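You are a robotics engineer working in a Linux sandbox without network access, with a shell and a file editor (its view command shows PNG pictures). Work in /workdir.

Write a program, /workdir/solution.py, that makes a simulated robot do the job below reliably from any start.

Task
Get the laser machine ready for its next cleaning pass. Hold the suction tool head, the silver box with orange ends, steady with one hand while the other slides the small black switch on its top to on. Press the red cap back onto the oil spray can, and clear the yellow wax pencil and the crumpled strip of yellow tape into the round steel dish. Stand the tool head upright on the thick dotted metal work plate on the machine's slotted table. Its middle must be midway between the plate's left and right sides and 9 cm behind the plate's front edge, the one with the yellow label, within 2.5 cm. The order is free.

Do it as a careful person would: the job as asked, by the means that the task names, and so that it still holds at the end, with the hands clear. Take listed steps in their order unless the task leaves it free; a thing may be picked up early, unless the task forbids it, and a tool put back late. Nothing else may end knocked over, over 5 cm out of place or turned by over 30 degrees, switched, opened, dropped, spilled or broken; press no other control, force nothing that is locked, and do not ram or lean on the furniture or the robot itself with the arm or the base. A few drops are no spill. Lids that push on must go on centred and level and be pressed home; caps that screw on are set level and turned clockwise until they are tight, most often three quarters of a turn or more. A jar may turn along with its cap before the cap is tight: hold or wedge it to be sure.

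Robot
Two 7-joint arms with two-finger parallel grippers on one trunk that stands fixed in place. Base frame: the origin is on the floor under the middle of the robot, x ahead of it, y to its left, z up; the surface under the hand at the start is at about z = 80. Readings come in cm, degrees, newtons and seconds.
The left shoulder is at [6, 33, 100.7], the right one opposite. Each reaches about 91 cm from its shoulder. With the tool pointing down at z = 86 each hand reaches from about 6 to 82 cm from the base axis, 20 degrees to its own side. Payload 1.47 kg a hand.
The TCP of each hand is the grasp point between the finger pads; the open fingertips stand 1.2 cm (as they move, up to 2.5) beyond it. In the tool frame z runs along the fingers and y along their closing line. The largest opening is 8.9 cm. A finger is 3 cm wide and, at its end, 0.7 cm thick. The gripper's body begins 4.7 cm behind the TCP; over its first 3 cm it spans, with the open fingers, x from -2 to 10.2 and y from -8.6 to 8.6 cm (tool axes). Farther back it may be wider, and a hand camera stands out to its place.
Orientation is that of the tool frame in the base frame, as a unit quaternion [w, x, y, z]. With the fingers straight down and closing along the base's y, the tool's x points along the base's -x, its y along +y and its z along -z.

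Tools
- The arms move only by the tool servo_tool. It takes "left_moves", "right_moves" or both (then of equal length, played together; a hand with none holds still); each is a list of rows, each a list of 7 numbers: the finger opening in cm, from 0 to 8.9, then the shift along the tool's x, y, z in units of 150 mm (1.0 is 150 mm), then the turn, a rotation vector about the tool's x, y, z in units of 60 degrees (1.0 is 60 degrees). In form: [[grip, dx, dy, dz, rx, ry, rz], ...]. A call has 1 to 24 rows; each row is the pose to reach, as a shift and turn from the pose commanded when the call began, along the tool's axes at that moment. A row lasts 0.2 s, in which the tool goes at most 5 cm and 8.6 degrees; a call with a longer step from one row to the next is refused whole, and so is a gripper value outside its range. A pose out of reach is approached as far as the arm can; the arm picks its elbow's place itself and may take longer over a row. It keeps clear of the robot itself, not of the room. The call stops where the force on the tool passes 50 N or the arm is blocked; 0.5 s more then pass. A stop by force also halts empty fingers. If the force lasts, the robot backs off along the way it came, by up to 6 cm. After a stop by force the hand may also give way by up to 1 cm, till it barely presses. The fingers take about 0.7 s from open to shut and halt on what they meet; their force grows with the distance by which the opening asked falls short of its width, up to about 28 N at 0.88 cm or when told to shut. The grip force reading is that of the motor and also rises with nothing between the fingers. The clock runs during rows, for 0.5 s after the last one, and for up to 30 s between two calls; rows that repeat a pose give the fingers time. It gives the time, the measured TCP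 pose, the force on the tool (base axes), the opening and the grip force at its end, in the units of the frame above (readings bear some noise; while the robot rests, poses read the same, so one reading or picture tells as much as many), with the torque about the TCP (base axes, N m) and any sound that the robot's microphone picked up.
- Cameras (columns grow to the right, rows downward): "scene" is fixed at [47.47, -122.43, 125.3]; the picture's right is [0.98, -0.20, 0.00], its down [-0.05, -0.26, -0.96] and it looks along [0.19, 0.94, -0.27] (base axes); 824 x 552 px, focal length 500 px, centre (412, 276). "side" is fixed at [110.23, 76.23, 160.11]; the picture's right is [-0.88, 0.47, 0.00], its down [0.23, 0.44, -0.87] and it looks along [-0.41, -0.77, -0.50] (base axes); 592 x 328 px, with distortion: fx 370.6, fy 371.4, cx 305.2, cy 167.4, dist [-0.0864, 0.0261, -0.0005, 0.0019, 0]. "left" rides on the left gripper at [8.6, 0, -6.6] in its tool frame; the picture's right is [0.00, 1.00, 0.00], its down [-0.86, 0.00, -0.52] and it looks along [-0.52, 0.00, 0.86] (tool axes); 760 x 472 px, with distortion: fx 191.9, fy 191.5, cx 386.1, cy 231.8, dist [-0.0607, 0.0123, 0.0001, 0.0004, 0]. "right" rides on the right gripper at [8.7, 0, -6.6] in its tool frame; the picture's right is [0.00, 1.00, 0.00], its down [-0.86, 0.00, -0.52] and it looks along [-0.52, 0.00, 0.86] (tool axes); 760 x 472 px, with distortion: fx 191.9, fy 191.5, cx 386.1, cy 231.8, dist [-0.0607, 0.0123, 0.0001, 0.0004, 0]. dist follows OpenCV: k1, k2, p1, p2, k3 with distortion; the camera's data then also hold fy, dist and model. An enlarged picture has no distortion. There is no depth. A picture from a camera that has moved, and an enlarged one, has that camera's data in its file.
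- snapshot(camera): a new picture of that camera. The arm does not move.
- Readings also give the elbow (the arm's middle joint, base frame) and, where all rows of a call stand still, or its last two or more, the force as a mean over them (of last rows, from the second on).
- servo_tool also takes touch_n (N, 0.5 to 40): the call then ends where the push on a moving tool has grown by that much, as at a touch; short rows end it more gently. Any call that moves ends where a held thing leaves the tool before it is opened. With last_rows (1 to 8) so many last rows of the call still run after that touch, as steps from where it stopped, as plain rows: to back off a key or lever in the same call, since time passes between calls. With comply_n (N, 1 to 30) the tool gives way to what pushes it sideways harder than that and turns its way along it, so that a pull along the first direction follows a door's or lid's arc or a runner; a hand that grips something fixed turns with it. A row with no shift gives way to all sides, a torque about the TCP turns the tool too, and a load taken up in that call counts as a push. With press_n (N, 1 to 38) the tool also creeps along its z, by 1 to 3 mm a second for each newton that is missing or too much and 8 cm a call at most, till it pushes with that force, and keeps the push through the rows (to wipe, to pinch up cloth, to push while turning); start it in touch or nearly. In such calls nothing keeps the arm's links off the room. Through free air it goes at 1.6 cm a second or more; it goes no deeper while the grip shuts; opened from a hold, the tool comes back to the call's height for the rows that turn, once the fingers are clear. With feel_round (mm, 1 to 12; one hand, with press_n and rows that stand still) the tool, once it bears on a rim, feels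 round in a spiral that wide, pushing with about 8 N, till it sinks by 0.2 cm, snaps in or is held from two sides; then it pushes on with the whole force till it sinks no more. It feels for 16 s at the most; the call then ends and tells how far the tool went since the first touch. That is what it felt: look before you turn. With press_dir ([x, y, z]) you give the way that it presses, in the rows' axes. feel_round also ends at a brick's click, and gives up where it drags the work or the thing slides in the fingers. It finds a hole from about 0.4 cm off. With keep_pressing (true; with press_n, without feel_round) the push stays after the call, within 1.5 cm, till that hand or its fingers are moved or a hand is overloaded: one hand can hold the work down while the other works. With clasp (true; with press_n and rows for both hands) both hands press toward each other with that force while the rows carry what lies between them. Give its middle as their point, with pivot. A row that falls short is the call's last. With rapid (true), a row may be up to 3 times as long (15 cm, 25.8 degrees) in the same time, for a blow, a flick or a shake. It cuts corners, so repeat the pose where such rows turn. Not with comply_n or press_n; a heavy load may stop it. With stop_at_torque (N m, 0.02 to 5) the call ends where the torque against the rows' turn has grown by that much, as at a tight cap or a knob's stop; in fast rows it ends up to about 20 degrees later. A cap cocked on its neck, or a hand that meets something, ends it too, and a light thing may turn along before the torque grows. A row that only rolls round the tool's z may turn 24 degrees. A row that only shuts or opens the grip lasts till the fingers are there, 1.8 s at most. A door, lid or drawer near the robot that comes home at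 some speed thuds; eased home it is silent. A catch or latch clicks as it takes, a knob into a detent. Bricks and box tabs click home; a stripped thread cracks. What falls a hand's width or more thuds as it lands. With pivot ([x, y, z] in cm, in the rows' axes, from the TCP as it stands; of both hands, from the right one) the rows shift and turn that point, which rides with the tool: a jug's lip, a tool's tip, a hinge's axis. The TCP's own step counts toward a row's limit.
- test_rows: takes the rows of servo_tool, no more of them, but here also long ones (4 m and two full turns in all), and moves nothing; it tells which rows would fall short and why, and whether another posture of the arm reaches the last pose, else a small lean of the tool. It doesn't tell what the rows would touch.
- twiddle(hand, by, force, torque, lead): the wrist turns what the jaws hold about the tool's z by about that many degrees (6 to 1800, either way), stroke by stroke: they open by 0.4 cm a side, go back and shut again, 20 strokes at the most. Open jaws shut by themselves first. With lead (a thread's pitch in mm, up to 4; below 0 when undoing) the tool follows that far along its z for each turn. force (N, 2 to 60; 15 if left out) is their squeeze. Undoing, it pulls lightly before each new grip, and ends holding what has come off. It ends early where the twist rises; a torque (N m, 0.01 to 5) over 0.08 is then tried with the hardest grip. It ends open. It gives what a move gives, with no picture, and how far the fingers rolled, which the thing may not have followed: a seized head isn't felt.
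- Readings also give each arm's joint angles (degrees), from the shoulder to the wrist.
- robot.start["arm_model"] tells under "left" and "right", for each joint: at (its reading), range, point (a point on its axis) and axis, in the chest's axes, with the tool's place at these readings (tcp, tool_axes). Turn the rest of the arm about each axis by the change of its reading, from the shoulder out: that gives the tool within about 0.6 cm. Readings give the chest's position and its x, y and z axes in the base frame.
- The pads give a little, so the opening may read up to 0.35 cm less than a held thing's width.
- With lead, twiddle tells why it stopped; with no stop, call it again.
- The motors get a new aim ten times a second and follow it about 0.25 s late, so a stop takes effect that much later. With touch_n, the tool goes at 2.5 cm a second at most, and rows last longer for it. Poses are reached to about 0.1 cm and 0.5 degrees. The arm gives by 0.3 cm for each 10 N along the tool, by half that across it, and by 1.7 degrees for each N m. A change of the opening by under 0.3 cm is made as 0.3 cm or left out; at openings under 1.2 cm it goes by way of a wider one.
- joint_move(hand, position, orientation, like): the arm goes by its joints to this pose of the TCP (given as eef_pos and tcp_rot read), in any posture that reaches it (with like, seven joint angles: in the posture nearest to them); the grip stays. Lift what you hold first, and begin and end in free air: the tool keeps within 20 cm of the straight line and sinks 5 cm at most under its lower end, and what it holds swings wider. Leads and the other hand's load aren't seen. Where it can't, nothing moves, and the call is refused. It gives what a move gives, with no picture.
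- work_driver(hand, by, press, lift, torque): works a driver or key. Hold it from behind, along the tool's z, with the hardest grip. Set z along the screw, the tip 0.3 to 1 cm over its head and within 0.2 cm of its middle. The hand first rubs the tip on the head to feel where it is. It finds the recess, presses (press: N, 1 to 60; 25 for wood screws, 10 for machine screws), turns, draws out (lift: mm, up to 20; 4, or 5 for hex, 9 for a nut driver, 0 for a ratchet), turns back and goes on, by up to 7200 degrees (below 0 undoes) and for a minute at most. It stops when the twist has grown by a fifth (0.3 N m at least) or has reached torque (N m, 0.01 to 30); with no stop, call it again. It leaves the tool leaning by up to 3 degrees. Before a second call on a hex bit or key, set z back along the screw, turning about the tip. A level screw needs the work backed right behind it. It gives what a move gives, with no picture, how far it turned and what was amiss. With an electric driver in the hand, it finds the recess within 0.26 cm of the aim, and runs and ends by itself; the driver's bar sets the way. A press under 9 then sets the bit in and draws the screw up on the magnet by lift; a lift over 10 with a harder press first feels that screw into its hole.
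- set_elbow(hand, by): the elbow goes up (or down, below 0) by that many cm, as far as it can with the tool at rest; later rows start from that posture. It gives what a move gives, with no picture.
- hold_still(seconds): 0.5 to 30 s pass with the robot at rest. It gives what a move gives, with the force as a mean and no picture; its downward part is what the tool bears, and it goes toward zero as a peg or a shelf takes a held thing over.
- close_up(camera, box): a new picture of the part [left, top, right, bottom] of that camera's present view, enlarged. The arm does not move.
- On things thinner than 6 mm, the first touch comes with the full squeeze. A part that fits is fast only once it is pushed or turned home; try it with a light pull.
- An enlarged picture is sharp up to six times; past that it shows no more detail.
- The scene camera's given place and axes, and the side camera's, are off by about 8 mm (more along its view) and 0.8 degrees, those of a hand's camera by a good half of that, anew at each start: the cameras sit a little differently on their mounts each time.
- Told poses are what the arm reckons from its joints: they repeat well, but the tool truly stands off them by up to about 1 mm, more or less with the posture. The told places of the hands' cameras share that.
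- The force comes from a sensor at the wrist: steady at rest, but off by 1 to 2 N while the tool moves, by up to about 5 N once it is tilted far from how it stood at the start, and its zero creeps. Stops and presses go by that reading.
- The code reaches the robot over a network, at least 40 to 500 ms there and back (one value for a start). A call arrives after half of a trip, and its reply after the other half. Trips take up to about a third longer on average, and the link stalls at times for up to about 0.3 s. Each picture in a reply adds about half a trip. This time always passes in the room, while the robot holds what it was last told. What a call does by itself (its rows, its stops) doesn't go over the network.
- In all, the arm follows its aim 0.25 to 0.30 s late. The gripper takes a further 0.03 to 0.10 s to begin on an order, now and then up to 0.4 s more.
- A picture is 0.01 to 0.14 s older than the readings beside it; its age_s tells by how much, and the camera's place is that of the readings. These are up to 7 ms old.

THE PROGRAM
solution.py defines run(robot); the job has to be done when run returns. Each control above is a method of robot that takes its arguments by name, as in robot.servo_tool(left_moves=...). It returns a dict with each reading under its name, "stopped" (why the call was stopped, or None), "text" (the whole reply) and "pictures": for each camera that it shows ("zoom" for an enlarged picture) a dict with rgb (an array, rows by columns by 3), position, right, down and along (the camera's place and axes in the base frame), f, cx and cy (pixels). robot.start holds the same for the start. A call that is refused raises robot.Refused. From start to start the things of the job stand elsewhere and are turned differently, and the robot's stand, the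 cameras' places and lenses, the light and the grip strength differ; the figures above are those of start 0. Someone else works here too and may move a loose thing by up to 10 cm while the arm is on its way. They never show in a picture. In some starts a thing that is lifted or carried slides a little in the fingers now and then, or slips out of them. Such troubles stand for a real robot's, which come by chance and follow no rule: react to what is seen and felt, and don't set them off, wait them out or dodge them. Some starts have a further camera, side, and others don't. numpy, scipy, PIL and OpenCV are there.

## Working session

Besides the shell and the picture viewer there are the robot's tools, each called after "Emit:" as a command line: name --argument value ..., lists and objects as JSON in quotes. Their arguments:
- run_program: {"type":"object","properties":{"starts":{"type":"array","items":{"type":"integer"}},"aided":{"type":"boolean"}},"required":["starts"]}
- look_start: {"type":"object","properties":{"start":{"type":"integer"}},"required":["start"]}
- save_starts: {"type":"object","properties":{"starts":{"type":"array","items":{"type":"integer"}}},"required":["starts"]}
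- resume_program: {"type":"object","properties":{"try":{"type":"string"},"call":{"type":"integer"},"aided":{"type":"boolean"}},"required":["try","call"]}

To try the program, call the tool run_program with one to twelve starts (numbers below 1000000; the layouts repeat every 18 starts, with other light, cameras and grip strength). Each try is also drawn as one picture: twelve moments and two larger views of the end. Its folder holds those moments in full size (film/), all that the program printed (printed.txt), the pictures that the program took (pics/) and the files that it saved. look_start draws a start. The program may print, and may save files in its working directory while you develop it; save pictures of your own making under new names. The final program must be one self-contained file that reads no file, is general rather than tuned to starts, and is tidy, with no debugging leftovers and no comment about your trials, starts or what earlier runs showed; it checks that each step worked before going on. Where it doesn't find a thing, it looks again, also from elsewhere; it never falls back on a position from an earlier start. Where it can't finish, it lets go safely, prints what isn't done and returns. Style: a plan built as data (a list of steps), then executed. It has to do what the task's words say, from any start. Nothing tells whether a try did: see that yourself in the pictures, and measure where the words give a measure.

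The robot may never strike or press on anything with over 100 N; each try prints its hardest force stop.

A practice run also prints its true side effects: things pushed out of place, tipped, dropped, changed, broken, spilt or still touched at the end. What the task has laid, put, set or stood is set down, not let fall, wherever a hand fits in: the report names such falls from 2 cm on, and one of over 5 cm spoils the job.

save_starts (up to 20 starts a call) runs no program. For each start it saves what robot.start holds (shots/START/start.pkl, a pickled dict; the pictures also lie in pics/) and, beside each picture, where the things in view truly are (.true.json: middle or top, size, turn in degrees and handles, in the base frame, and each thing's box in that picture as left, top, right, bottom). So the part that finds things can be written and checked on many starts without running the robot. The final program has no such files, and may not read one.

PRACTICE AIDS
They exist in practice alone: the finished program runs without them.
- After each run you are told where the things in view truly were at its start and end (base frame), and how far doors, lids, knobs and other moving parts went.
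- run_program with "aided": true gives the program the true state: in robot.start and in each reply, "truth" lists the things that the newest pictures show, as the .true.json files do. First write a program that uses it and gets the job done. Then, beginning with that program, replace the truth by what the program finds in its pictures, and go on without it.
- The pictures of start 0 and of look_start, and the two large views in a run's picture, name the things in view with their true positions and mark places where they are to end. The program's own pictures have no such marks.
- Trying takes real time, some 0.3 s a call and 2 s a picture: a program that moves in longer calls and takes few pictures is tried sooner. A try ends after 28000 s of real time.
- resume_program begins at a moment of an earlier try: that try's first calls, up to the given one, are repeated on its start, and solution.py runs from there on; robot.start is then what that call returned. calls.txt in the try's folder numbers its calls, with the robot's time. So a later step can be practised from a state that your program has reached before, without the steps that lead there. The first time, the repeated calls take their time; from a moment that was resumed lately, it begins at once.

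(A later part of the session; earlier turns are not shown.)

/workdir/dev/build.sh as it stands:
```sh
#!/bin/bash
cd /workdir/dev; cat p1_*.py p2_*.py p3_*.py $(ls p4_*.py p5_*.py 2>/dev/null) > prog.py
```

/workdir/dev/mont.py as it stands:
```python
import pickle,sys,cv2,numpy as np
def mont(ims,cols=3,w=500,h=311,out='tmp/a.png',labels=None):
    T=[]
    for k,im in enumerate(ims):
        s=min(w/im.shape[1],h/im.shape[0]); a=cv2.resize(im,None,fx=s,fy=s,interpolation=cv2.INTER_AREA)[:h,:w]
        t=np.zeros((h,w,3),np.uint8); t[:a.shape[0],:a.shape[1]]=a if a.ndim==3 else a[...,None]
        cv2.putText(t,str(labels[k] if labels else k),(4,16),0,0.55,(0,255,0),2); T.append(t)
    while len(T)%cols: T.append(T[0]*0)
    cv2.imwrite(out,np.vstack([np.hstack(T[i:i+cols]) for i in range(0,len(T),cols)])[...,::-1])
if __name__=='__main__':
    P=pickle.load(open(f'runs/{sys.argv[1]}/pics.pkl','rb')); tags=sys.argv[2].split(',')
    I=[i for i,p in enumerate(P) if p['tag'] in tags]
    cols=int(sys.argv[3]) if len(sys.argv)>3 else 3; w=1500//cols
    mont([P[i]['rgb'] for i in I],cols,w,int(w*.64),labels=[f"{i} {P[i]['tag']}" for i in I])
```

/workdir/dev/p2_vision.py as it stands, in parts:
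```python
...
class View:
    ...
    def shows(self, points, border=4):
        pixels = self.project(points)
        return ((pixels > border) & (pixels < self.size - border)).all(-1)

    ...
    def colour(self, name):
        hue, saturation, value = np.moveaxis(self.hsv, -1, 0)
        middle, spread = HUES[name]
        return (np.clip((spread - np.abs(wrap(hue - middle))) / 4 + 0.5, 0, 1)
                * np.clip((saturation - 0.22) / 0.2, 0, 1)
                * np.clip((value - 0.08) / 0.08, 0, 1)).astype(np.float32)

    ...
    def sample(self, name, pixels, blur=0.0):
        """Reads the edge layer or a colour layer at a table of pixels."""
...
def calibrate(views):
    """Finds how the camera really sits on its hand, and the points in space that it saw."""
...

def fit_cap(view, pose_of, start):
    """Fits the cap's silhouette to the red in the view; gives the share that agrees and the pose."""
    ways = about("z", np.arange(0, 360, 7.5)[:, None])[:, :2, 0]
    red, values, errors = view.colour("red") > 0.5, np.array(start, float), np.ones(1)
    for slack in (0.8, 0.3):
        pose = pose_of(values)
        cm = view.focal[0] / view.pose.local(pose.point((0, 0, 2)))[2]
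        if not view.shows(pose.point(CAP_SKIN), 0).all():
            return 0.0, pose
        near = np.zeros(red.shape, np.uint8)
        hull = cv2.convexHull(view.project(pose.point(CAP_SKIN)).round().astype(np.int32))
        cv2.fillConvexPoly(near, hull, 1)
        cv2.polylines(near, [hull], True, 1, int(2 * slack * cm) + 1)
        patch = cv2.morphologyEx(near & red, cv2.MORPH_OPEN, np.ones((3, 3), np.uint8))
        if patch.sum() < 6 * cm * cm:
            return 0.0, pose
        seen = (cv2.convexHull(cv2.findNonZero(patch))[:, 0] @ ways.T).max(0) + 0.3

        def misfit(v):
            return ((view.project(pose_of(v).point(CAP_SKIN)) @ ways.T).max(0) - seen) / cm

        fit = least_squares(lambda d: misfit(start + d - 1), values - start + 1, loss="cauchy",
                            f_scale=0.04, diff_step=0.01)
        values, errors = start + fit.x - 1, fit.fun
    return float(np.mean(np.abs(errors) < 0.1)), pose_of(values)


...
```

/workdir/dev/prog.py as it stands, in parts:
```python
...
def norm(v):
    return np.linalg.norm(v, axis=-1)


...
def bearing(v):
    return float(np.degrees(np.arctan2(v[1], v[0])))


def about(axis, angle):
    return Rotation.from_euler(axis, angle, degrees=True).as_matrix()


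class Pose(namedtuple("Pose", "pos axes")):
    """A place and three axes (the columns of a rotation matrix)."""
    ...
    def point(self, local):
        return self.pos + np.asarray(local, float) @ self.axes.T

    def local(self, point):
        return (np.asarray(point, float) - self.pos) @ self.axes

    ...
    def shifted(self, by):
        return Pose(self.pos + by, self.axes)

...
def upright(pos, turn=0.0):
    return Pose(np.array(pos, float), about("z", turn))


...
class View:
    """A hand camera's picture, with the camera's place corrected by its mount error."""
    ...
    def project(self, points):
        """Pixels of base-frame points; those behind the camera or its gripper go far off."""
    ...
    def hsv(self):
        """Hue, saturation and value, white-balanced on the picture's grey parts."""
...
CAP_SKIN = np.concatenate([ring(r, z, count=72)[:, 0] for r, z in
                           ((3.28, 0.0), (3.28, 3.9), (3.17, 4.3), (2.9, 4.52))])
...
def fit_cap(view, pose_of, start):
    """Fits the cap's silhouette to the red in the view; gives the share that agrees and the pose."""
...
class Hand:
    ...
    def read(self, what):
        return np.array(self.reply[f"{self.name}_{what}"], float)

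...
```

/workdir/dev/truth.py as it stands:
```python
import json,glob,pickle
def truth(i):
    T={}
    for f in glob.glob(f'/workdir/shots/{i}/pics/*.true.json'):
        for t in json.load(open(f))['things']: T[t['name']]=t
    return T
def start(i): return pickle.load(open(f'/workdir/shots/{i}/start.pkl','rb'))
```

View /workdir/tmp/a.png

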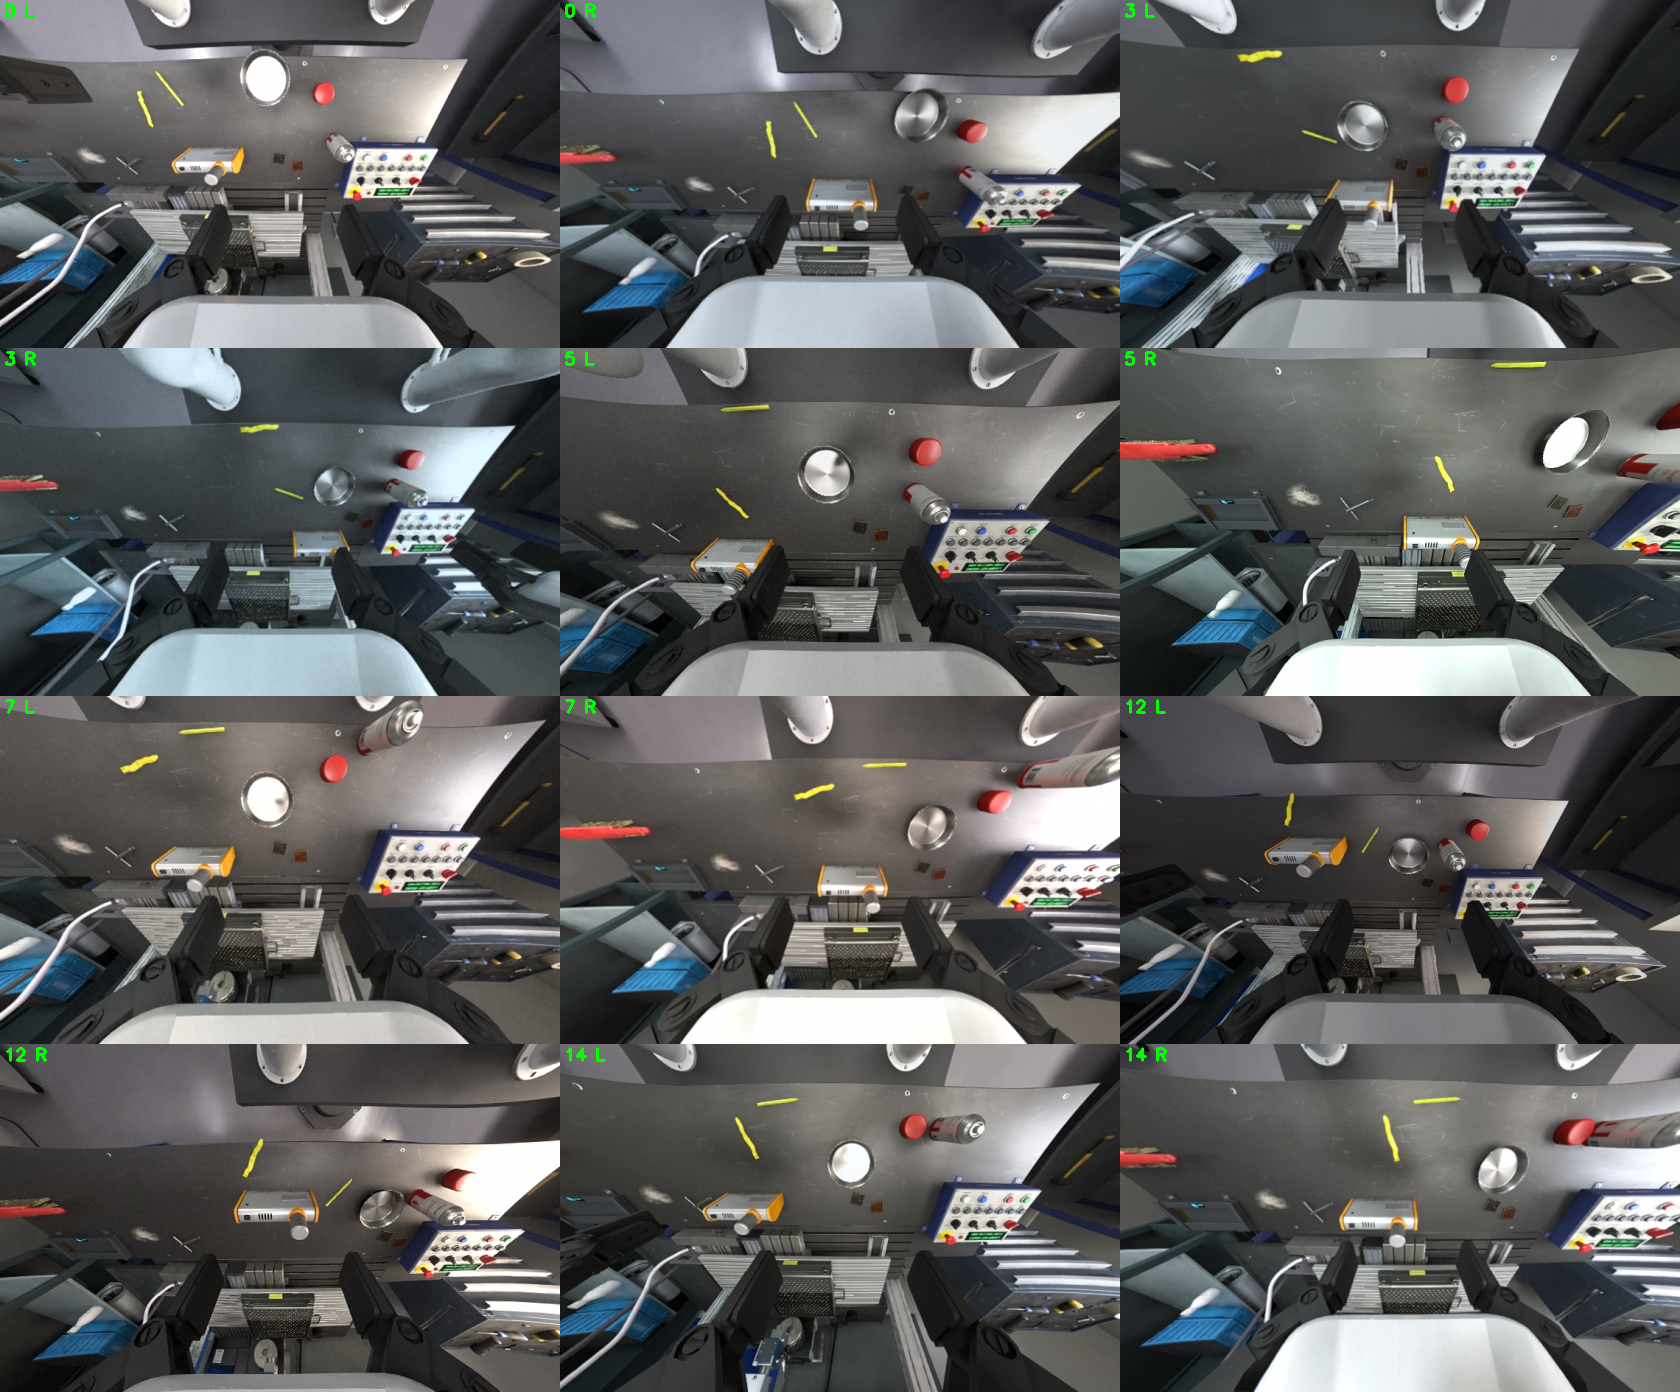

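```bash
cd /workdir; python3 - <<'E'
import sys; sys.path.insert(0,'dev')
from truth import *
for i in range(18):
    T=truth(i+18); T.update(truth(i))
    s=f'{i:2d} '
    for k in ['suction tool head','penetrating oil can','cap','steel parts dish','wax pencil','crumpled tape','metal work plate']:
        m=[t for n,t in T.items() if (k==n or (k=='cap' and ('cap' in n or 'lid' in n)))]
        if m:
            t=m[0]; p=t['centre']; s+=f"{k.split()[-1][:5]}({p[0]:.0f},{p[1]:.0f}"+(f",{t.get('yaw',0):.0f}" if k in('wax pencil','crumpled tape') else '')+") "
        else: s+=f'{k[:5]}(-) '
    print(s)
print(list(T))
print(start(0)['arm_model']['right'])
E
cat tmp/t1.py; cat runs/006_start0/calls.txt | head -50; cat solution.py
```

```text
 0 head(54,-27) can(49,21) cap(32,14) dish(28,-4) penci(30,-38,118) tape(36,-50,176) plate(104,-28) 
 1 head(49,-16) can(36,28) cap(32,18) dish(32,-8) penci(37,-29,-99) tape(43,-55,62) plate(104,-23) 
 2 head(55,-7) can(42,22) cap(32,28) dish(33,8) penci(39,-8,89) tape(27,-39,42) plate(104,-28) 
 3 head(62,3) can(38,31) cap(27,32) dish(37,6) penci(41,-10,160) tape(18,-21,-85) plate(99,-23) 
 4 head(49,-22) can(47,9) cap(32,18) dish(30,3) penci(33,-17,93) tape(34,-43,70) plate(104,-23) 
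 5 head(60,-41) can(39,18) cap(27,17) dish(33,-8) penci(18,-27,-179) tape(43,-40,33) plate(99,-28) 
 6 head(51,-11) can(40,31) cap(27,24) dish(35,0) penci(42,-26,-13) tape(24,-22,-145) plate(99,-23) 
 7 head(54,-21) can(20,32) cap(27,22) dish(35,4) penci(18,-12,-178) tape(25,-33,-74) plate(99,-13) 
 8 head(55,-3) can(29,48) cap(27,36) dish(29,19) penci(24,-2,179) tape(37,-40,-64) plate(99,-3) 
 9 head(44,-0) can(32,43) cap(27,34) dish(26,8) penci(23,-16,-65) tape(33,-40,123) plate(99,-3) 
10 head(44,-15) can(32,41) cap(27,29) dish(29,11) penci(33,-5,87) tape(28,-22,51) plate(99,-13) 
11 head(54,-15) can(34,11) cap(23,19) dish(28,-4) penci(29,-41,-152) tape(23,-51,14) plate(99,-33) 
12 head(44,-35) can(44,14) cap(-) dish(47,0) penci(42,-14,54) tape(31,-42,-30) plate(109,-33) 
13 head(54,-15) can(48,16) cap(32,30) dish(31,4) penci(28,-19,42) tape(42,-28,-43) plate(104,-28) 
14 head(52,-20) can(27,45) cap(27,35) dish(38,18) penci(21,-4,5) tape(30,-16,17) plate(99,-3) 
15 head(41,-10) can(30,14) cap(23,24) dish(27,2) penci(23,-33,110) tape(36,-51,-74) plate(99,-28) 
16 head(48,-27) can(43,14) cap(32,20) dish(31,-5) penci(28,-40,-108) tape(36,-47,-83) plate(104,-28) 
17 head(47,-30) can(39,24) cap(27,21) dish(33,-2) penci(26,-28,-131) tape(38,-39,70) plate(99,-23) 
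['suction tool head', 'tool head switch', 'penetrating oil can', 'wax pencil', 'steel parts dish', 'crumpled tape', 'metal work plate', 'lid', 'sooty test piece', 'rusty test piece']
{'at': [64.28, -45.64, -22.45, 113.8, -16.75, 108.88, -137.37], 'range': [[-175.0, 175.0], [-116.0, 118.0], [-175.0, 175.0], [-3.0, 181.0], [-175.0, 175.0], [-95.0, 178.0], [-175.0, 175.0]], 'point': [[6.0, -33.0, 0.0], [6.0, -33.0, 0.0], [-3.09, -51.87, 20.48], [0.19, -49.69, 23.95], [23.8, -31.0, 42.02], [23.8, -31.0, 42.02], [29.38, -25.86, 32.31]], 'axis': [[0.0, 0.0, 1.0], [-0.901, 0.4339, 0.0], [-0.3102, -0.6442, 0.6991], [-0.7168, 0.6416, 0.2731], [0.6966, 0.641, 0.3224], [-0.6772, 0.7358, 0.0002], [-0.0011, -0.0007, -1.0]], 'slides': [False, False, False, False, False, False, False], 'tcp': [29.36, -25.87, 17.33], 'tool_axes': [[-1.0, 0.0001, 0.0011], [0.0001, 1.0, -0.0007], [-0.0011, -0.0007, -1.0]]}
import sys; sys.path.insert(0,'dev')
from prog import *
from truth import *
import time
np.set_printoptions(precision=2,suppress=True,linewidth=200)
for i in range(0,36,2):
    s=start(i); T=truth(i); t=time.time(); row=f'{i}'
    V=[View(s['pictures'][c],np.zeros(6)) for c in('left','right')]
    for n,m,sp in (('suction tool head',HEAD,180),('penetrating oil can',CAN,0),('lid',CAP,0),('steel parts dish',DISH,0),('metal work plate',PLATE,16)):
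        g=upright((40,-5,80)) if m is not PLATE else upright((82,-20,94))
        sc,p=locate(m,V,g,(28,62,sp) if m is not PLATE else (20,40,sp))
        c=np.array(T[n]['centre'][:2]) if n in T else np.full(2,np.nan)
        if m is PLATE: c=c-[23.15,2.8]
        row+=f' | {n[-4:]} {sc:.2f} {norm(p.pos[:2]-c):.1f} {wrap(p.turn):.0f}'
    S=[st for v in V for st in find_strips(v,upright((40,-5,80.4)),(32,68)) if st.length>8]
    row+=' '+str([(round(float(st.length),1),round(float(st.width),1),round(float(min(norm(st.pose.pos-T[k]['centre']) for k in('wax pencil','crumpled tape'))),1)) for st in S])
    print(row,round(time.time()-t,1))
1 3.3 s servo_tool
2 3.5 s snapshot
3 7.1 s servo_tool
4 7.3 s snapshot
5 11.0 s servo_tool
6 11.3 s snapshot
7 11.7 s snapshot
8 12.0 s close_up
9 13.5 s servo_tool
10 13.8 s snapshot
11 14.2 s snapshot
12 14.5 s close_up
13 17.6 s servo_tool
14 17.9 s snapshot
15 18.2 s snapshot
16 18.6 s close_up
17 22.7 s servo_tool
18 22.9 s snapshot
19 23.4 s snapshot
20 23.7 s close_up
21 26.4 s servo_tool
22 26.6 s snapshot
23 27.0 s close_up
24 28.7 s servo_tool
25 28.9 s snapshot
26 29.3 s close_up
27 32.9 s servo_tool
28 33.1 s snapshot
29 33.5 s close_up
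30 34.8 s servo_tool
31 36.0 s servo_tool
32 37.1 s servo_tool
33 39.1 s servo_tool
34 39.3 s snapshot
35 39.6 s close_up
36 42.3 s servo_tool
37 42.5 s snapshot
38 44.9 s servo_tool
39 48.4 s servo_tool
40 50.2 s servo_tool
41 51.8 s servo_tool
import sys; sys.path.insert(0,'/workdir/dev')
from base import *
def run(robot):
    f=open('log.txt','w')
    if 'arm_model' not in robot.start: robot.start.update(arm_model=pickle.load(open('/workdir/shots/0/start.pkl','rb'))['arm_model']); print('no model')
    L,R=hands(robot); g=Log(robot); L.grip=5.6
    def P(*a): print(*a,[l for l in L.sh['last']['text'].split('\n') if 'heard' in l],file=f,flush=True)
    can=np.array([48.9,21.1,0])
    for off in ((0,0.8),(0.8,0),(0,0.5),(0.5,0),(0,-0.3)):
        T={t['name']:t for t in robot.snapshot(camera='left')['truth']}; can=np.array(T['penetrating oil can']['centre'])*[1,1,0]
        L.line(can+[*off,102]); P('OFF',off,can)
        L.line(can+[*off,95],step=0.4,touch_n=2); P(L.pos,L.read('force'),L.read('moment'),L.read('grip_width'))
        for k in range(2):
            L.line(L.pos+[0,0,-1],step=0.1,touch_n=3); P(L.pos,L.read('force'),L.read('moment'),L.read('grip_width'))
        g.around('side',L.pos-[0,0,5],12,'cap')
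        L.line(L.pos+[0,0,5],step=1); P(L.read('force'))
    g.save()
```

```bash
cd /workdir; cat > tmp/t2.py <<'E'
import sys; sys.path.insert(0,'dev')
from prog import *
import pickle,time
from mont import mont
np.set_printoptions(precision=2,suppress=True,linewidth=200)
P=pickle.load(open('data/cap0.pkl','rb')); M=pickle.load(open('data/mount0.pkl','rb'))
print(M)
for i,p in enumerate(P): print(i,p['tag'],p.get('cam'),p['rgb'].shape,np.array(p['position']),[k for k in p if k not in('rgb','tag','cam','position','right','down','along','f','fy','cx','cy','dist','model','age_s')]) if i<26 else 0
mont([P[i]['rgb'] for i in (14,15,17,19,20,21,22,23,13)],3,500,320)
Q=pickle.load(open('runs/003_start12/pics.pkl','rb'))
for i,p in enumerate(Q): print(i,p['tag'],p.get('cam'),p['rgb'].shape,np.array(p['position']))
E
python3 tmp/t2.py
```

```text
{'left': array([ 0.14, -0.39, -0.19, -0.  , -0.01,  0.  ]), 'right': array([-0.03,  0.35, -0.26,  0.  ,  0.  , -0.  ])}
0 cal left (472, 760, 3) [ 30.45   1.76 134.26] ['truth']
1 cal left (472, 760, 3) [ 38.02   5.31 118.57] ['truth']
2 cal left (472, 760, 3) [ 39.22  21.16 118.82] ['truth']
3 can_wide left (472, 760, 3) [ 39.22  21.15 118.83] ['truth']
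4 can left (473, 760, 3) [ 39.22  21.15 118.83] ['truth']
5 cal left (472, 760, 3) [ 50.94  21.14 115.7 ] ['truth']
6 can_wide left (472, 760, 3) [ 50.93  21.14 115.69] ['truth']
7 can left (473, 760, 3) [ 50.93  21.14 115.71] ['truth']
8 cal left (472, 760, 3) [ 49.06   9.53 113.  ] ['truth']
9 can_wide left (472, 760, 3) [ 49.06   9.55 112.99] ['truth']
10 can left (473, 760, 3) [ 49.06   9.55 112.99] ['truth']
11 cal left (472, 760, 3) [ 56.43  16.69 110.69] ['truth']
12 can_wide left (472, 760, 3) [ 56.45  16.68 110.62] ['truth']
13 can left (473, 760, 3) [ 56.45  16.69 110.62] ['truth']
14 cap_wide left (472, 760, 3) [ 31.96   5.48 110.72] ['truth']
15 cap left (473, 760, 3) [ 31.95   5.46 110.72] ['truth']
16 cap_wide left (472, 760, 3) [31.92  5.49 96.97] ['truth']
17 cap left (473, 760, 3) [31.92  5.49 96.98] ['truth']
18 cap_wide left (472, 760, 3) [32.    5.53 90.21] ['truth']
19 cap left (473, 760, 3) [32.    5.53 90.22] ['truth']
20 cap_wide left (472, 760, 3) [ 31.91   5.63 110.53] ['truth']
21 cap left (473, 760, 3) [ 31.9    5.63 110.54] ['truth']
22 cap_wide left (472, 760, 3) [ 48.87  12.4  108.78] ['truth']
23 cap left (473, 760, 3) [ 48.87  12.41 108.77] ['truth']
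24 cap side (328, 592, 3) [110.23  76.23 160.11] ['truth']
25 cap side (328, 592, 3) [110.23  76.23 160.11] ['truth']
0 cal left (472, 760, 3) [ 23.38  -0.95 130.96]
1 cal right (472, 760, 3) [ 23.81 -33.02 125.67]
2 cal right (472, 760, 3) [ 39.1  -13.82 122.61]
3 cal right (472, 760, 3) [ 49.    -7.74 122.8 ]
4 cal right (472, 760, 3) [ 50.42 -16.02 124.68]
5 cal right (472, 760, 3) [ 48.38 -27.35 122.76]
6 cal left (472, 760, 3) [ 39.08  13.84 122.66]
7 cal left (472, 760, 3) [ 48.98   7.74 122.56]
8 cal left (472, 760, 3) [ 50.38  16.03 124.58]
9 cal left (472, 760, 3) [ 48.35  27.44 122.72]
10 plate right (472, 760, 3) [ 66.72 -36.09 122.35]
11 platez right (473, 760, 3) [ 66.72 -36.07 122.34]
12 plate right (472, 760, 3) [ 71.14 -36.07 119.27]
13 platez right (473, 760, 3) [ 71.13 -36.07 119.26]
14 plate right (472, 760, 3) [ 69.96 -19.92 120.46]
15 platez right (473, 760, 3) [ 69.96 -19.93 120.46]
16 plate right (472, 760, 3) [ 70.02 -49.14 120.39]
17 platez right (473, 760, 3) [ 70.04 -49.09 120.4 ]
18 plate right (472, 760, 3) [ 50.94 -35.91 130.82]
19 platez right (473, 760, 3) [ 50.94 -35.92 130.83]
```

View /workdir/tmp/a.png

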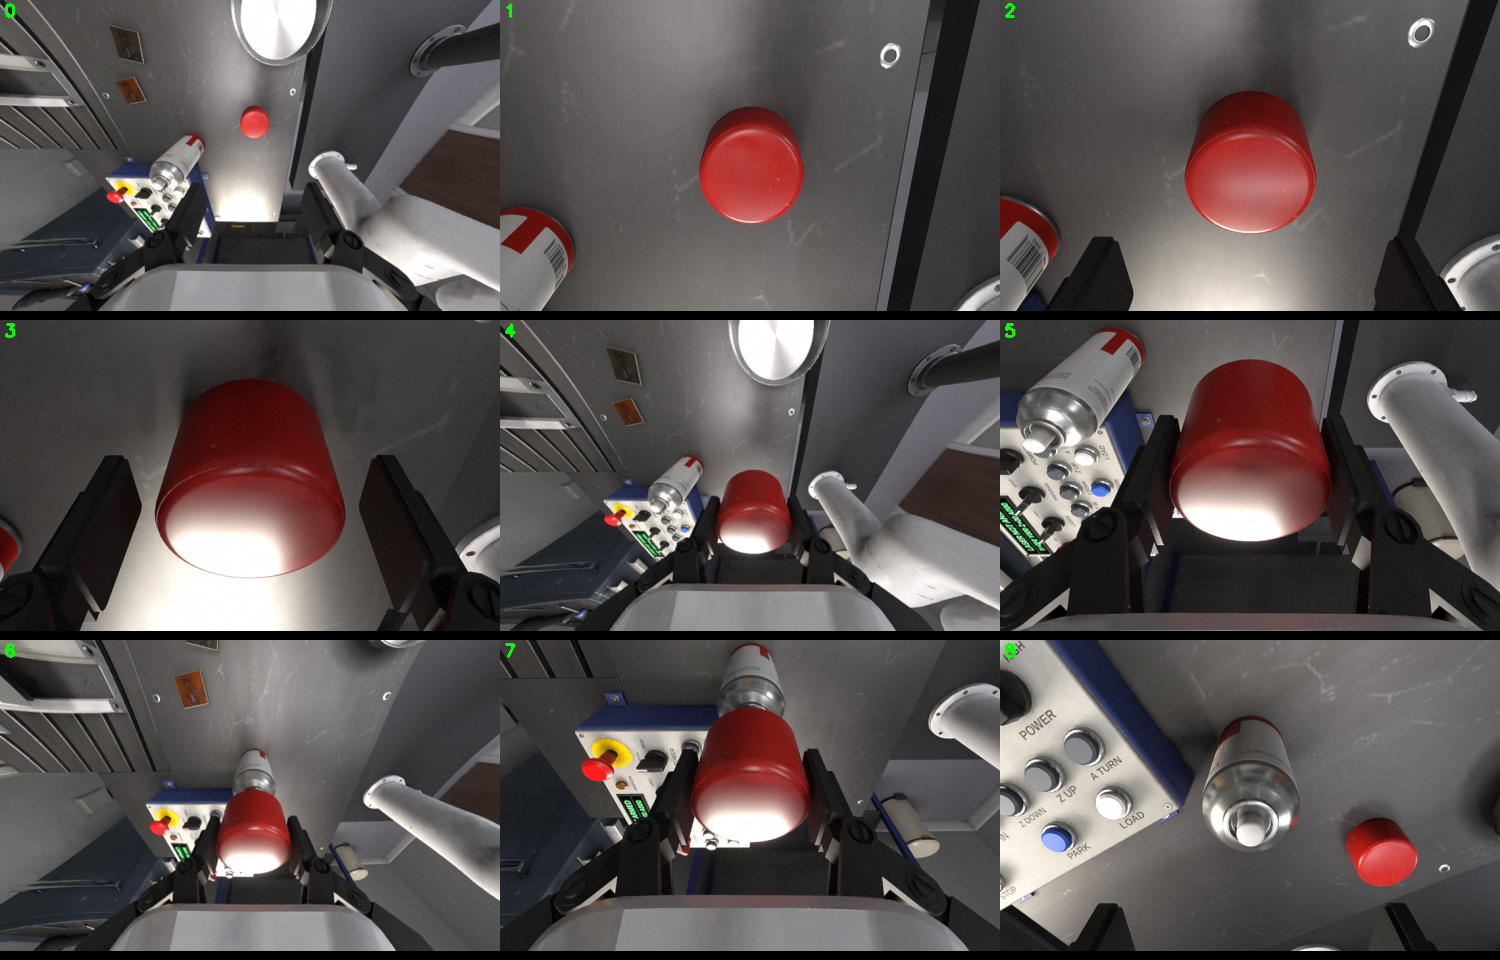

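```bash
cd /workdir; cat > tmp/t3.py <<'E'
import sys; sys.path.insert(0,'dev')
import prog
from prog import *
import pickle,time
from mont import mont
np.set_printoptions(precision=2,suppress=True,linewidth=200)
P=pickle.load(open('data/cap0.pkl','rb')); M=pickle.load(open('data/mount0.pkl','rb'))
ims=[]
for i in (15,17,19,21,23,18,20,22):
    v=View(P[i],M['left']); T={t['name']:t for t in P[i]['truth']}; c=np.array(T['lid']['centre']); 
    tp=upright(c-[0,0,2.28])
    if i==15: print(T['lid'])
    for nm,f,s in (('xy',lambda d:tp.shifted(np.r_[d,0]),np.zeros(2)),('xyz',lambda d:tp.shifted(d),np.zeros(3)),('5',lambda d:Pose(tp.pos+d[:3],Rotation.from_rotvec(np.r_[d[3:]/5,0]).as_matrix()),np.zeros(5))):
        sh,p=fit_cap(v,f,s); print(i,nm,c,round(sh,2),p.pos-tp.pos,np.degrees(p.axes[:2,2]))
    im=v.rgb.copy()
    hull=cv2.convexHull((v.project(tp.point(CAP_SKIN))*8).round().astype(np.int32)); cv2.polylines(im,[hull],True,(0,255,0),1,cv2.LINE_AA,3)
    ims.append(im)
mont(ims[:4],2,760,473)
E
python3 tmp/t3.py
```

```text
{'name': 'lid', 'centre': [32.0, 14.2, 82.3], 'size': [6.6, 6.6, 4.6], 'yaw': -90.0, 'tilt': 0, 'foot_top_z': [80.0, 84.5]}
15 xy [32.  14.2 82.3] 1.0 [0.   0.04 0.  ] [0. 0.]
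15 xyz [32.  14.2 82.3] 1.0 [ 0.    0.06 -0.04] [0. 0.]
15 5 [32.  14.2 82.3] 1.0 [-0.01  0.06 -0.2 ] [0.47 1.68]
17 xy [32.  14.2 82.3] 0.94 [-0.    0.04  0.  ] [0. 0.]
17 xyz [32.  14.2 82.3] 0.94 [-0.    0.06 -0.05] [0. 0.]
17 5 [32.  14.2 82.3] 0.94 [-0.02  0.03 -0.09] [0.5 2.4]
19 xy [32.  14.2 82.3] 0.88 [-0.03  0.02  0.  ] [0. 0.]
19 xyz [32.  14.2 82.3] 0.92 [-0.03  0.06 -0.06] [0. 0.]
19 5 [32.  14.2 82.3] 0.92 [-0.05  0.02 -0.05] [0.64 1.5 ]
21 xy [ 31.9  14.3 102.5] 0.42 [-0.07  0.14  0.  ] [0. 0.]
21 xyz [ 31.9  14.3 102.5] 0.62 [-0.07 -0.14  0.47] [0. 0.]
21 5 [ 31.9  14.3 102.5] 0.65 [-0.04 -0.4   0.38] [-1.05  8.81]
23 xy [ 48.9  21.  100.7] 0.35 [0.01 0.17 0.  ] [0. 0.]
23 xyz [ 48.9  21.  100.7] 0.35 [-0.18 -0.2   0.76] [0. 0.]
23 5 [ 48.9  21.  100.7] 0.5 [0.01 0.13 0.54] [-3.96 -9.56]
18 xy [32.  14.2 82.3] 0.83 [-0.05 -0.02  0.  ] [0. 0.]
18 xyz [32.  14.2 82.3] 0.85 [-0.05  0.04 -0.08] [0. 0.]
18 5 [32.  14.2 82.3] 0.9 [-0.08 -0.03 -0.07] [0.98 2.33]
20 xy [ 31.9  14.3 102.5] 0.58 [-0.07  0.14  0.  ] [0. 0.]
20 xyz [ 31.9  14.3 102.5] 0.52 [-0.14  0.08  0.09] [0. 0.]
20 5 [ 31.9  14.3 102.5] 0.73 [-0.08  0.23 -0.12] [ 2.05 -0.51]
22 xy [ 48.9  21.  100.7] 0.48 [-0.11  0.17  0.  ] [0. 0.]
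22 xyz [ 48.9  21.  100.7] 0.48 [-0.33 -0.24  0.49] [0. 0.]
22 5 [ 48.9  21.  100.7] 0.65 [-0.68 -0.99  0.76] [ 7.55 19.19]
```

View /workdir/tmp/a.png

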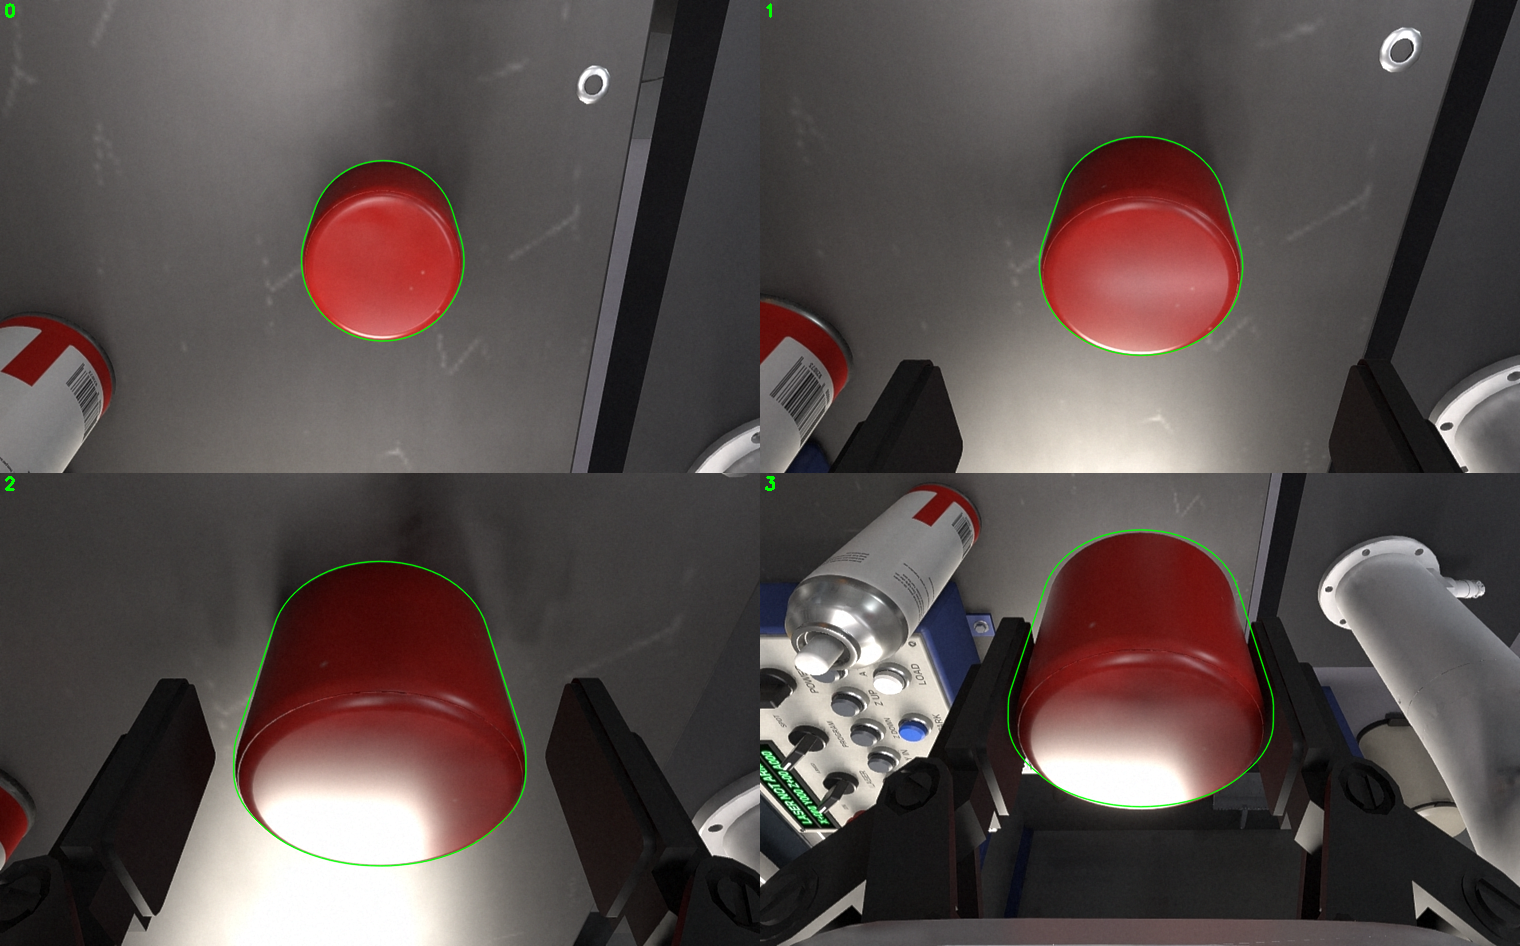

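```bash
cd /workdir; python3 - <<'E'
s=open('dev/p2_vision.py').read()
i=s.index('def fit_cap'); 
s=s[:i]+'''def fit_cap(view, cap, leeway):
    """Fits the cap's outline to the red in the view; gives the share that agrees and the pose.

    The leeway is how far the cap may shift along its x, y and z, tip about y and be squashed
    along y. The squash stays in the pose, as the length of its y axis.
    """
    def changed(values):
        x, y, z, tilt, squash = (values - 1) * leeway
        return cap @ Pose(np.array([x, y, z]), about("y", tilt) * (1, 1 - squash, 1))

    ways = about("z", np.arange(0, 360, 7.5)[:, None])[:, :2, 0]
    red, values = view.colour("red") > 0.5, np.ones(5)
    cm = view.focal[0] / view.pose.local(cap.point((0, 0, 2)))[2]
    for slack, noise in ((1.2, 0.15), (0.3, 0.04)):
        skin = changed(values).point(CAP_SKIN)
        if not view.shows(skin, -40).all():
            return 0.0, cap
        near = np.zeros(red.shape, np.uint8)
        hull = cv2.convexHull(view.project(skin).round().astype(np.int32))
        cv2.fillConvexPoly(near, hull, 1)
        cv2.polylines(near, [hull], True, 1, int(2 * slack * cm) + 1)
        patch = cv2.morphologyEx(near & red, cv2.MORPH_OPEN, np.ones((5, 5), np.uint8))
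        _, labels, stats, _ = cv2.connectedComponentsWithStats(patch)
        areas = np.r_[0, stats[1:, cv2.CC_STAT_AREA]]
        if areas.max() < 6 * cm * cm:
            return 0.0, cap
        seen = (np.argwhere(labels == areas.argmax())[:, ::-1] @ ways.T).max(0)

        def misfit(v):
            return ((view.project(changed(v).point(CAP_SKIN)) @ ways.T).max(0) - seen) / cm

        values = least_squares(lambda v: np.r_[misfit(v) / noise, v - 1], values, loss="cauchy",
                               diff_step=0.01).x
    return float(np.mean(np.abs(misfit(values)) < 0.1)), changed(values)


STRIP_HALF, STRIP_HEIGHT = 6.2, 0.4
Strip = namedtuple("Strip", "pose length width")  # the pose's x runs along the strip


def flat_grid(reach, cell):
    return np.stack(np.meshgrid(*(np.arange(-r, r, cell) for r in reach), [0.0]), -1)[:, :, 0]


def find_strips(views, plane, reach):
    """Long thin yellow things that lie in the plane, within reach (x, y) of its origin."""
    cell = 0.12
    grid = flat_grid(reach, cell)
    places, yellow, weights = plane.point(grid), 0.0, 1e-9
    for view in views:
        weight = view.shows(places) / norm(places - view.pose.pos) ** 2
        yellow += weight * view.sample("yellow", view.project(places))
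        weights += weight
    yellow = (yellow / weights > 0.55).astype(np.uint8)
    count, labels = cv2.connectedComponents(cv2.dilate(yellow, np.ones((5, 5), np.uint8)))
    ways, strips = about("z", np.arange(0, 180, 3.0)[:, None])[:, :, 1], []
    for label in range(1, count):
        points = grid[(labels == label) & (yellow > 0)]
        for _ in range(2):
            if len(points) * cell ** 2 < 3:
                break
            some = points[::len(points) // 300 + 1]
            offsets = some @ ways.T
            votes = np.maximum(1 - np.abs(offsets[::4, None] - offsets) / 1.2, 0).sum(1)
            seed, way = np.unravel_index(votes.argmax(), votes.shape)
            on = np.abs(points @ ways[way] - offsets[::4][seed, way]) < 1.3
            middle = points[on].mean(0)
            along = np.linalg.svd(points[on] - middle, full_matrices=False)[2][0]
            low, high = np.percentile((points[on] - middle) @ along, (0.1, 99.9))
            pose = plane @ upright(middle + (low + high) / 2 * along, bearing(along))
            strips.append(Strip(pose, high - low + cell, on.sum() * cell ** 2 / (high - low + cell)))
            points = points[~on]
    return [strip for strip in strips if 0.3 < strip.width < 2.8]


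'''
open('dev/p2_vision.py','w').write(s)
E
bash dev/build.sh; cat > tmp/t3.py <<'E'
import sys; sys.path.insert(0,'dev')
import prog
from prog import *
import pickle,time
from mont import mont
np.set_printoptions(precision=2,suppress=True,linewidth=200)
P=pickle.load(open('data/cap0.pkl','rb')); M=pickle.load(open('data/mount0.pkl','rb'))
ims=[]
for i in (21,23):
    v=View(P[i],M['left']); T={t['name']:t for t in P[i]['truth']}; c=np.array(T['lid']['centre']); 
    tp=upright(c-[0,0,2.28],-90)
    t=time.time()
    if i==21:
        sh,p=fit_cap(v,tp,(0.5,0.5,0.01,0.1,0.1)); sq=p.axes; print(sh,p.pos-tp.pos,norm(p.axes.T),time.time()-t)
    for off in ((0,0,0),(0,0.7,0),(0,-.7,0),(0,0,1),(0,0,-1),(0,.6,.8)):
        sh,p=fit_cap(v,Pose(tp.pos+off,sq),(1,0.2,1,6,0.001)); print(i,off,round(sh,2),p.pos-tp.pos,np.degrees(p.axes[:2,2]))
    im=v.rgb.copy()
    hull=cv2.convexHull((v.project(p.point(CAP_SKIN))*8).round().astype(np.int32)); cv2.polylines(im,[hull],True,(0,255,0),1,cv2.LINE_AA,3)
    ims.append(im)
mont(ims[:4],2,760,473)
for r in ('003_start0','003_start12'):
    Q=pickle.load(open(f'runs/{r}/pics.pkl','rb')); A=[]
    for c in ('left','right'):
        V=[View(p,np.zeros(6)) for p in Q if p['tag']=='cal' and p['cam']==c]; t=time.time()
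        m,cl=calibrate(V); print(r,c,len(V),m[:3],np.degrees(m[3:]),len(cl),time.time()-t); A+=V
        b=cl[(abs(cl[:,2]-80)<2)&(cl[:,0]>17)&(cl[:,0]<62)&(abs(cl[:,1])<60)]; print(len(b),np.percentile(b[:,2],(25,50,75)))
    t=time.time(); print([(s.pose.pos,round(s.length,1),round(s.width,2)) for s in find_strips(A,upright((40,-5,80.4)),(32,68))],time.time()-t)
E
python3 tmp/t3.py
```

```text
0.3333333333333333 [0.06 0.17 0.  ] [1.   1.04 1.  ] 0.09090542793273926
21 (0, 0, 0) 0.48 [-0.14 -0.84  0.71] [-0.   18.98]
21 (0, 0.7, 0) 0.48 [-0.14 -0.85  0.71] [-0.   19.02]
21 (0, -0.7, 0) 0.5 [-0.14 -0.84  0.71] [-0.   18.97]
21 (0, 0, 1) 0.0 [0. 0. 1.] [ 0. -0.]
21 (0, 0, -1) 0.46 [-0.08 -0.7   0.58] [-0.   17.51]
21 (0, 0.6, 0.8) 0.0 [0.  0.6 0.8] [ 0. -0.]
23 (0, 0, 0) 0.42 [-0.28 -0.19  0.41] [-0.    6.66]
23 (0, 0.7, 0) 0.4 [-0.28 -0.14  0.42] [-0.    7.61]
23 (0, -0.7, 0) 0.42 [-0.28 -0.19  0.42] [-0.    6.77]
23 (0, 0, 1) 0.0 [0. 0. 1.] [ 0. -0.]
23 (0, 0, -1) 0.44 [-0.27 -0.41  0.45] [-0.  11.7]
23 (0, 0.6, 0.8) 0.0 [0.  0.6 0.8] [ 0. -0.]
003_start0 left 5 [ 0.12 -0.42 -0.2 ] [-0.11 -0.42  0.11] 193 1.5748817920684814
44 [80.27 80.69 80.81]
003_start0 right 5 [ 0.03  0.36 -0.27] [ 0.16  0.08 -0.2 ] 122 1.3334152698516846
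35 [80.3  80.59 80.83]
[(array([ 36.06, -50.14,  80.4 ]), np.float64(12.7), np.float64(1.78)), (array([ 29.8 , -37.65,  80.4 ]), np.float64(12.0), np.float64(1.33))] 1.016669750213623
003_start12 left 5 [-0.31 -0.32 -0.06] [ 0.01 -0.05 -0.62] 114 1.2915289402008057
13 [80.03 80.15 80.52]
003_start12 right 5 [ 0.24 -0.29  0.92] [0.17 0.05 0.68] 51 1.3139934539794922
9 [80.39 80.52 80.73]
[(array([ 31.3 , -41.95,  80.4 ]), np.float64(12.7), np.float64(1.93)), (array([ 42.4 , -14.51,  80.4 ]), np.float64(11.9), np.float64(1.23))] 1.031740665435791
```

```bash
cd /workdir; cat > tmp/t4.py <<'E'
import sys; sys.path.insert(0,'dev')
from prog import *
import pickle,time
from mont import mont
P=pickle.load(open('data/cap0.pkl','rb')); M=pickle.load(open('data/mount0.pkl','rb'))
ims=[]
for i in (21,23):
    v=View(P[i],M['left']); ims+=[np.clip(v.rgb*1.6,0,255).astype(np.uint8),(v.colour('red')*255).astype(np.uint8),(v.hsv[...,1]*255).astype(np.uint8)]
mont(ims,3,560,350)
E
python3 tmp/t4.py
```

```text
(no output)
```

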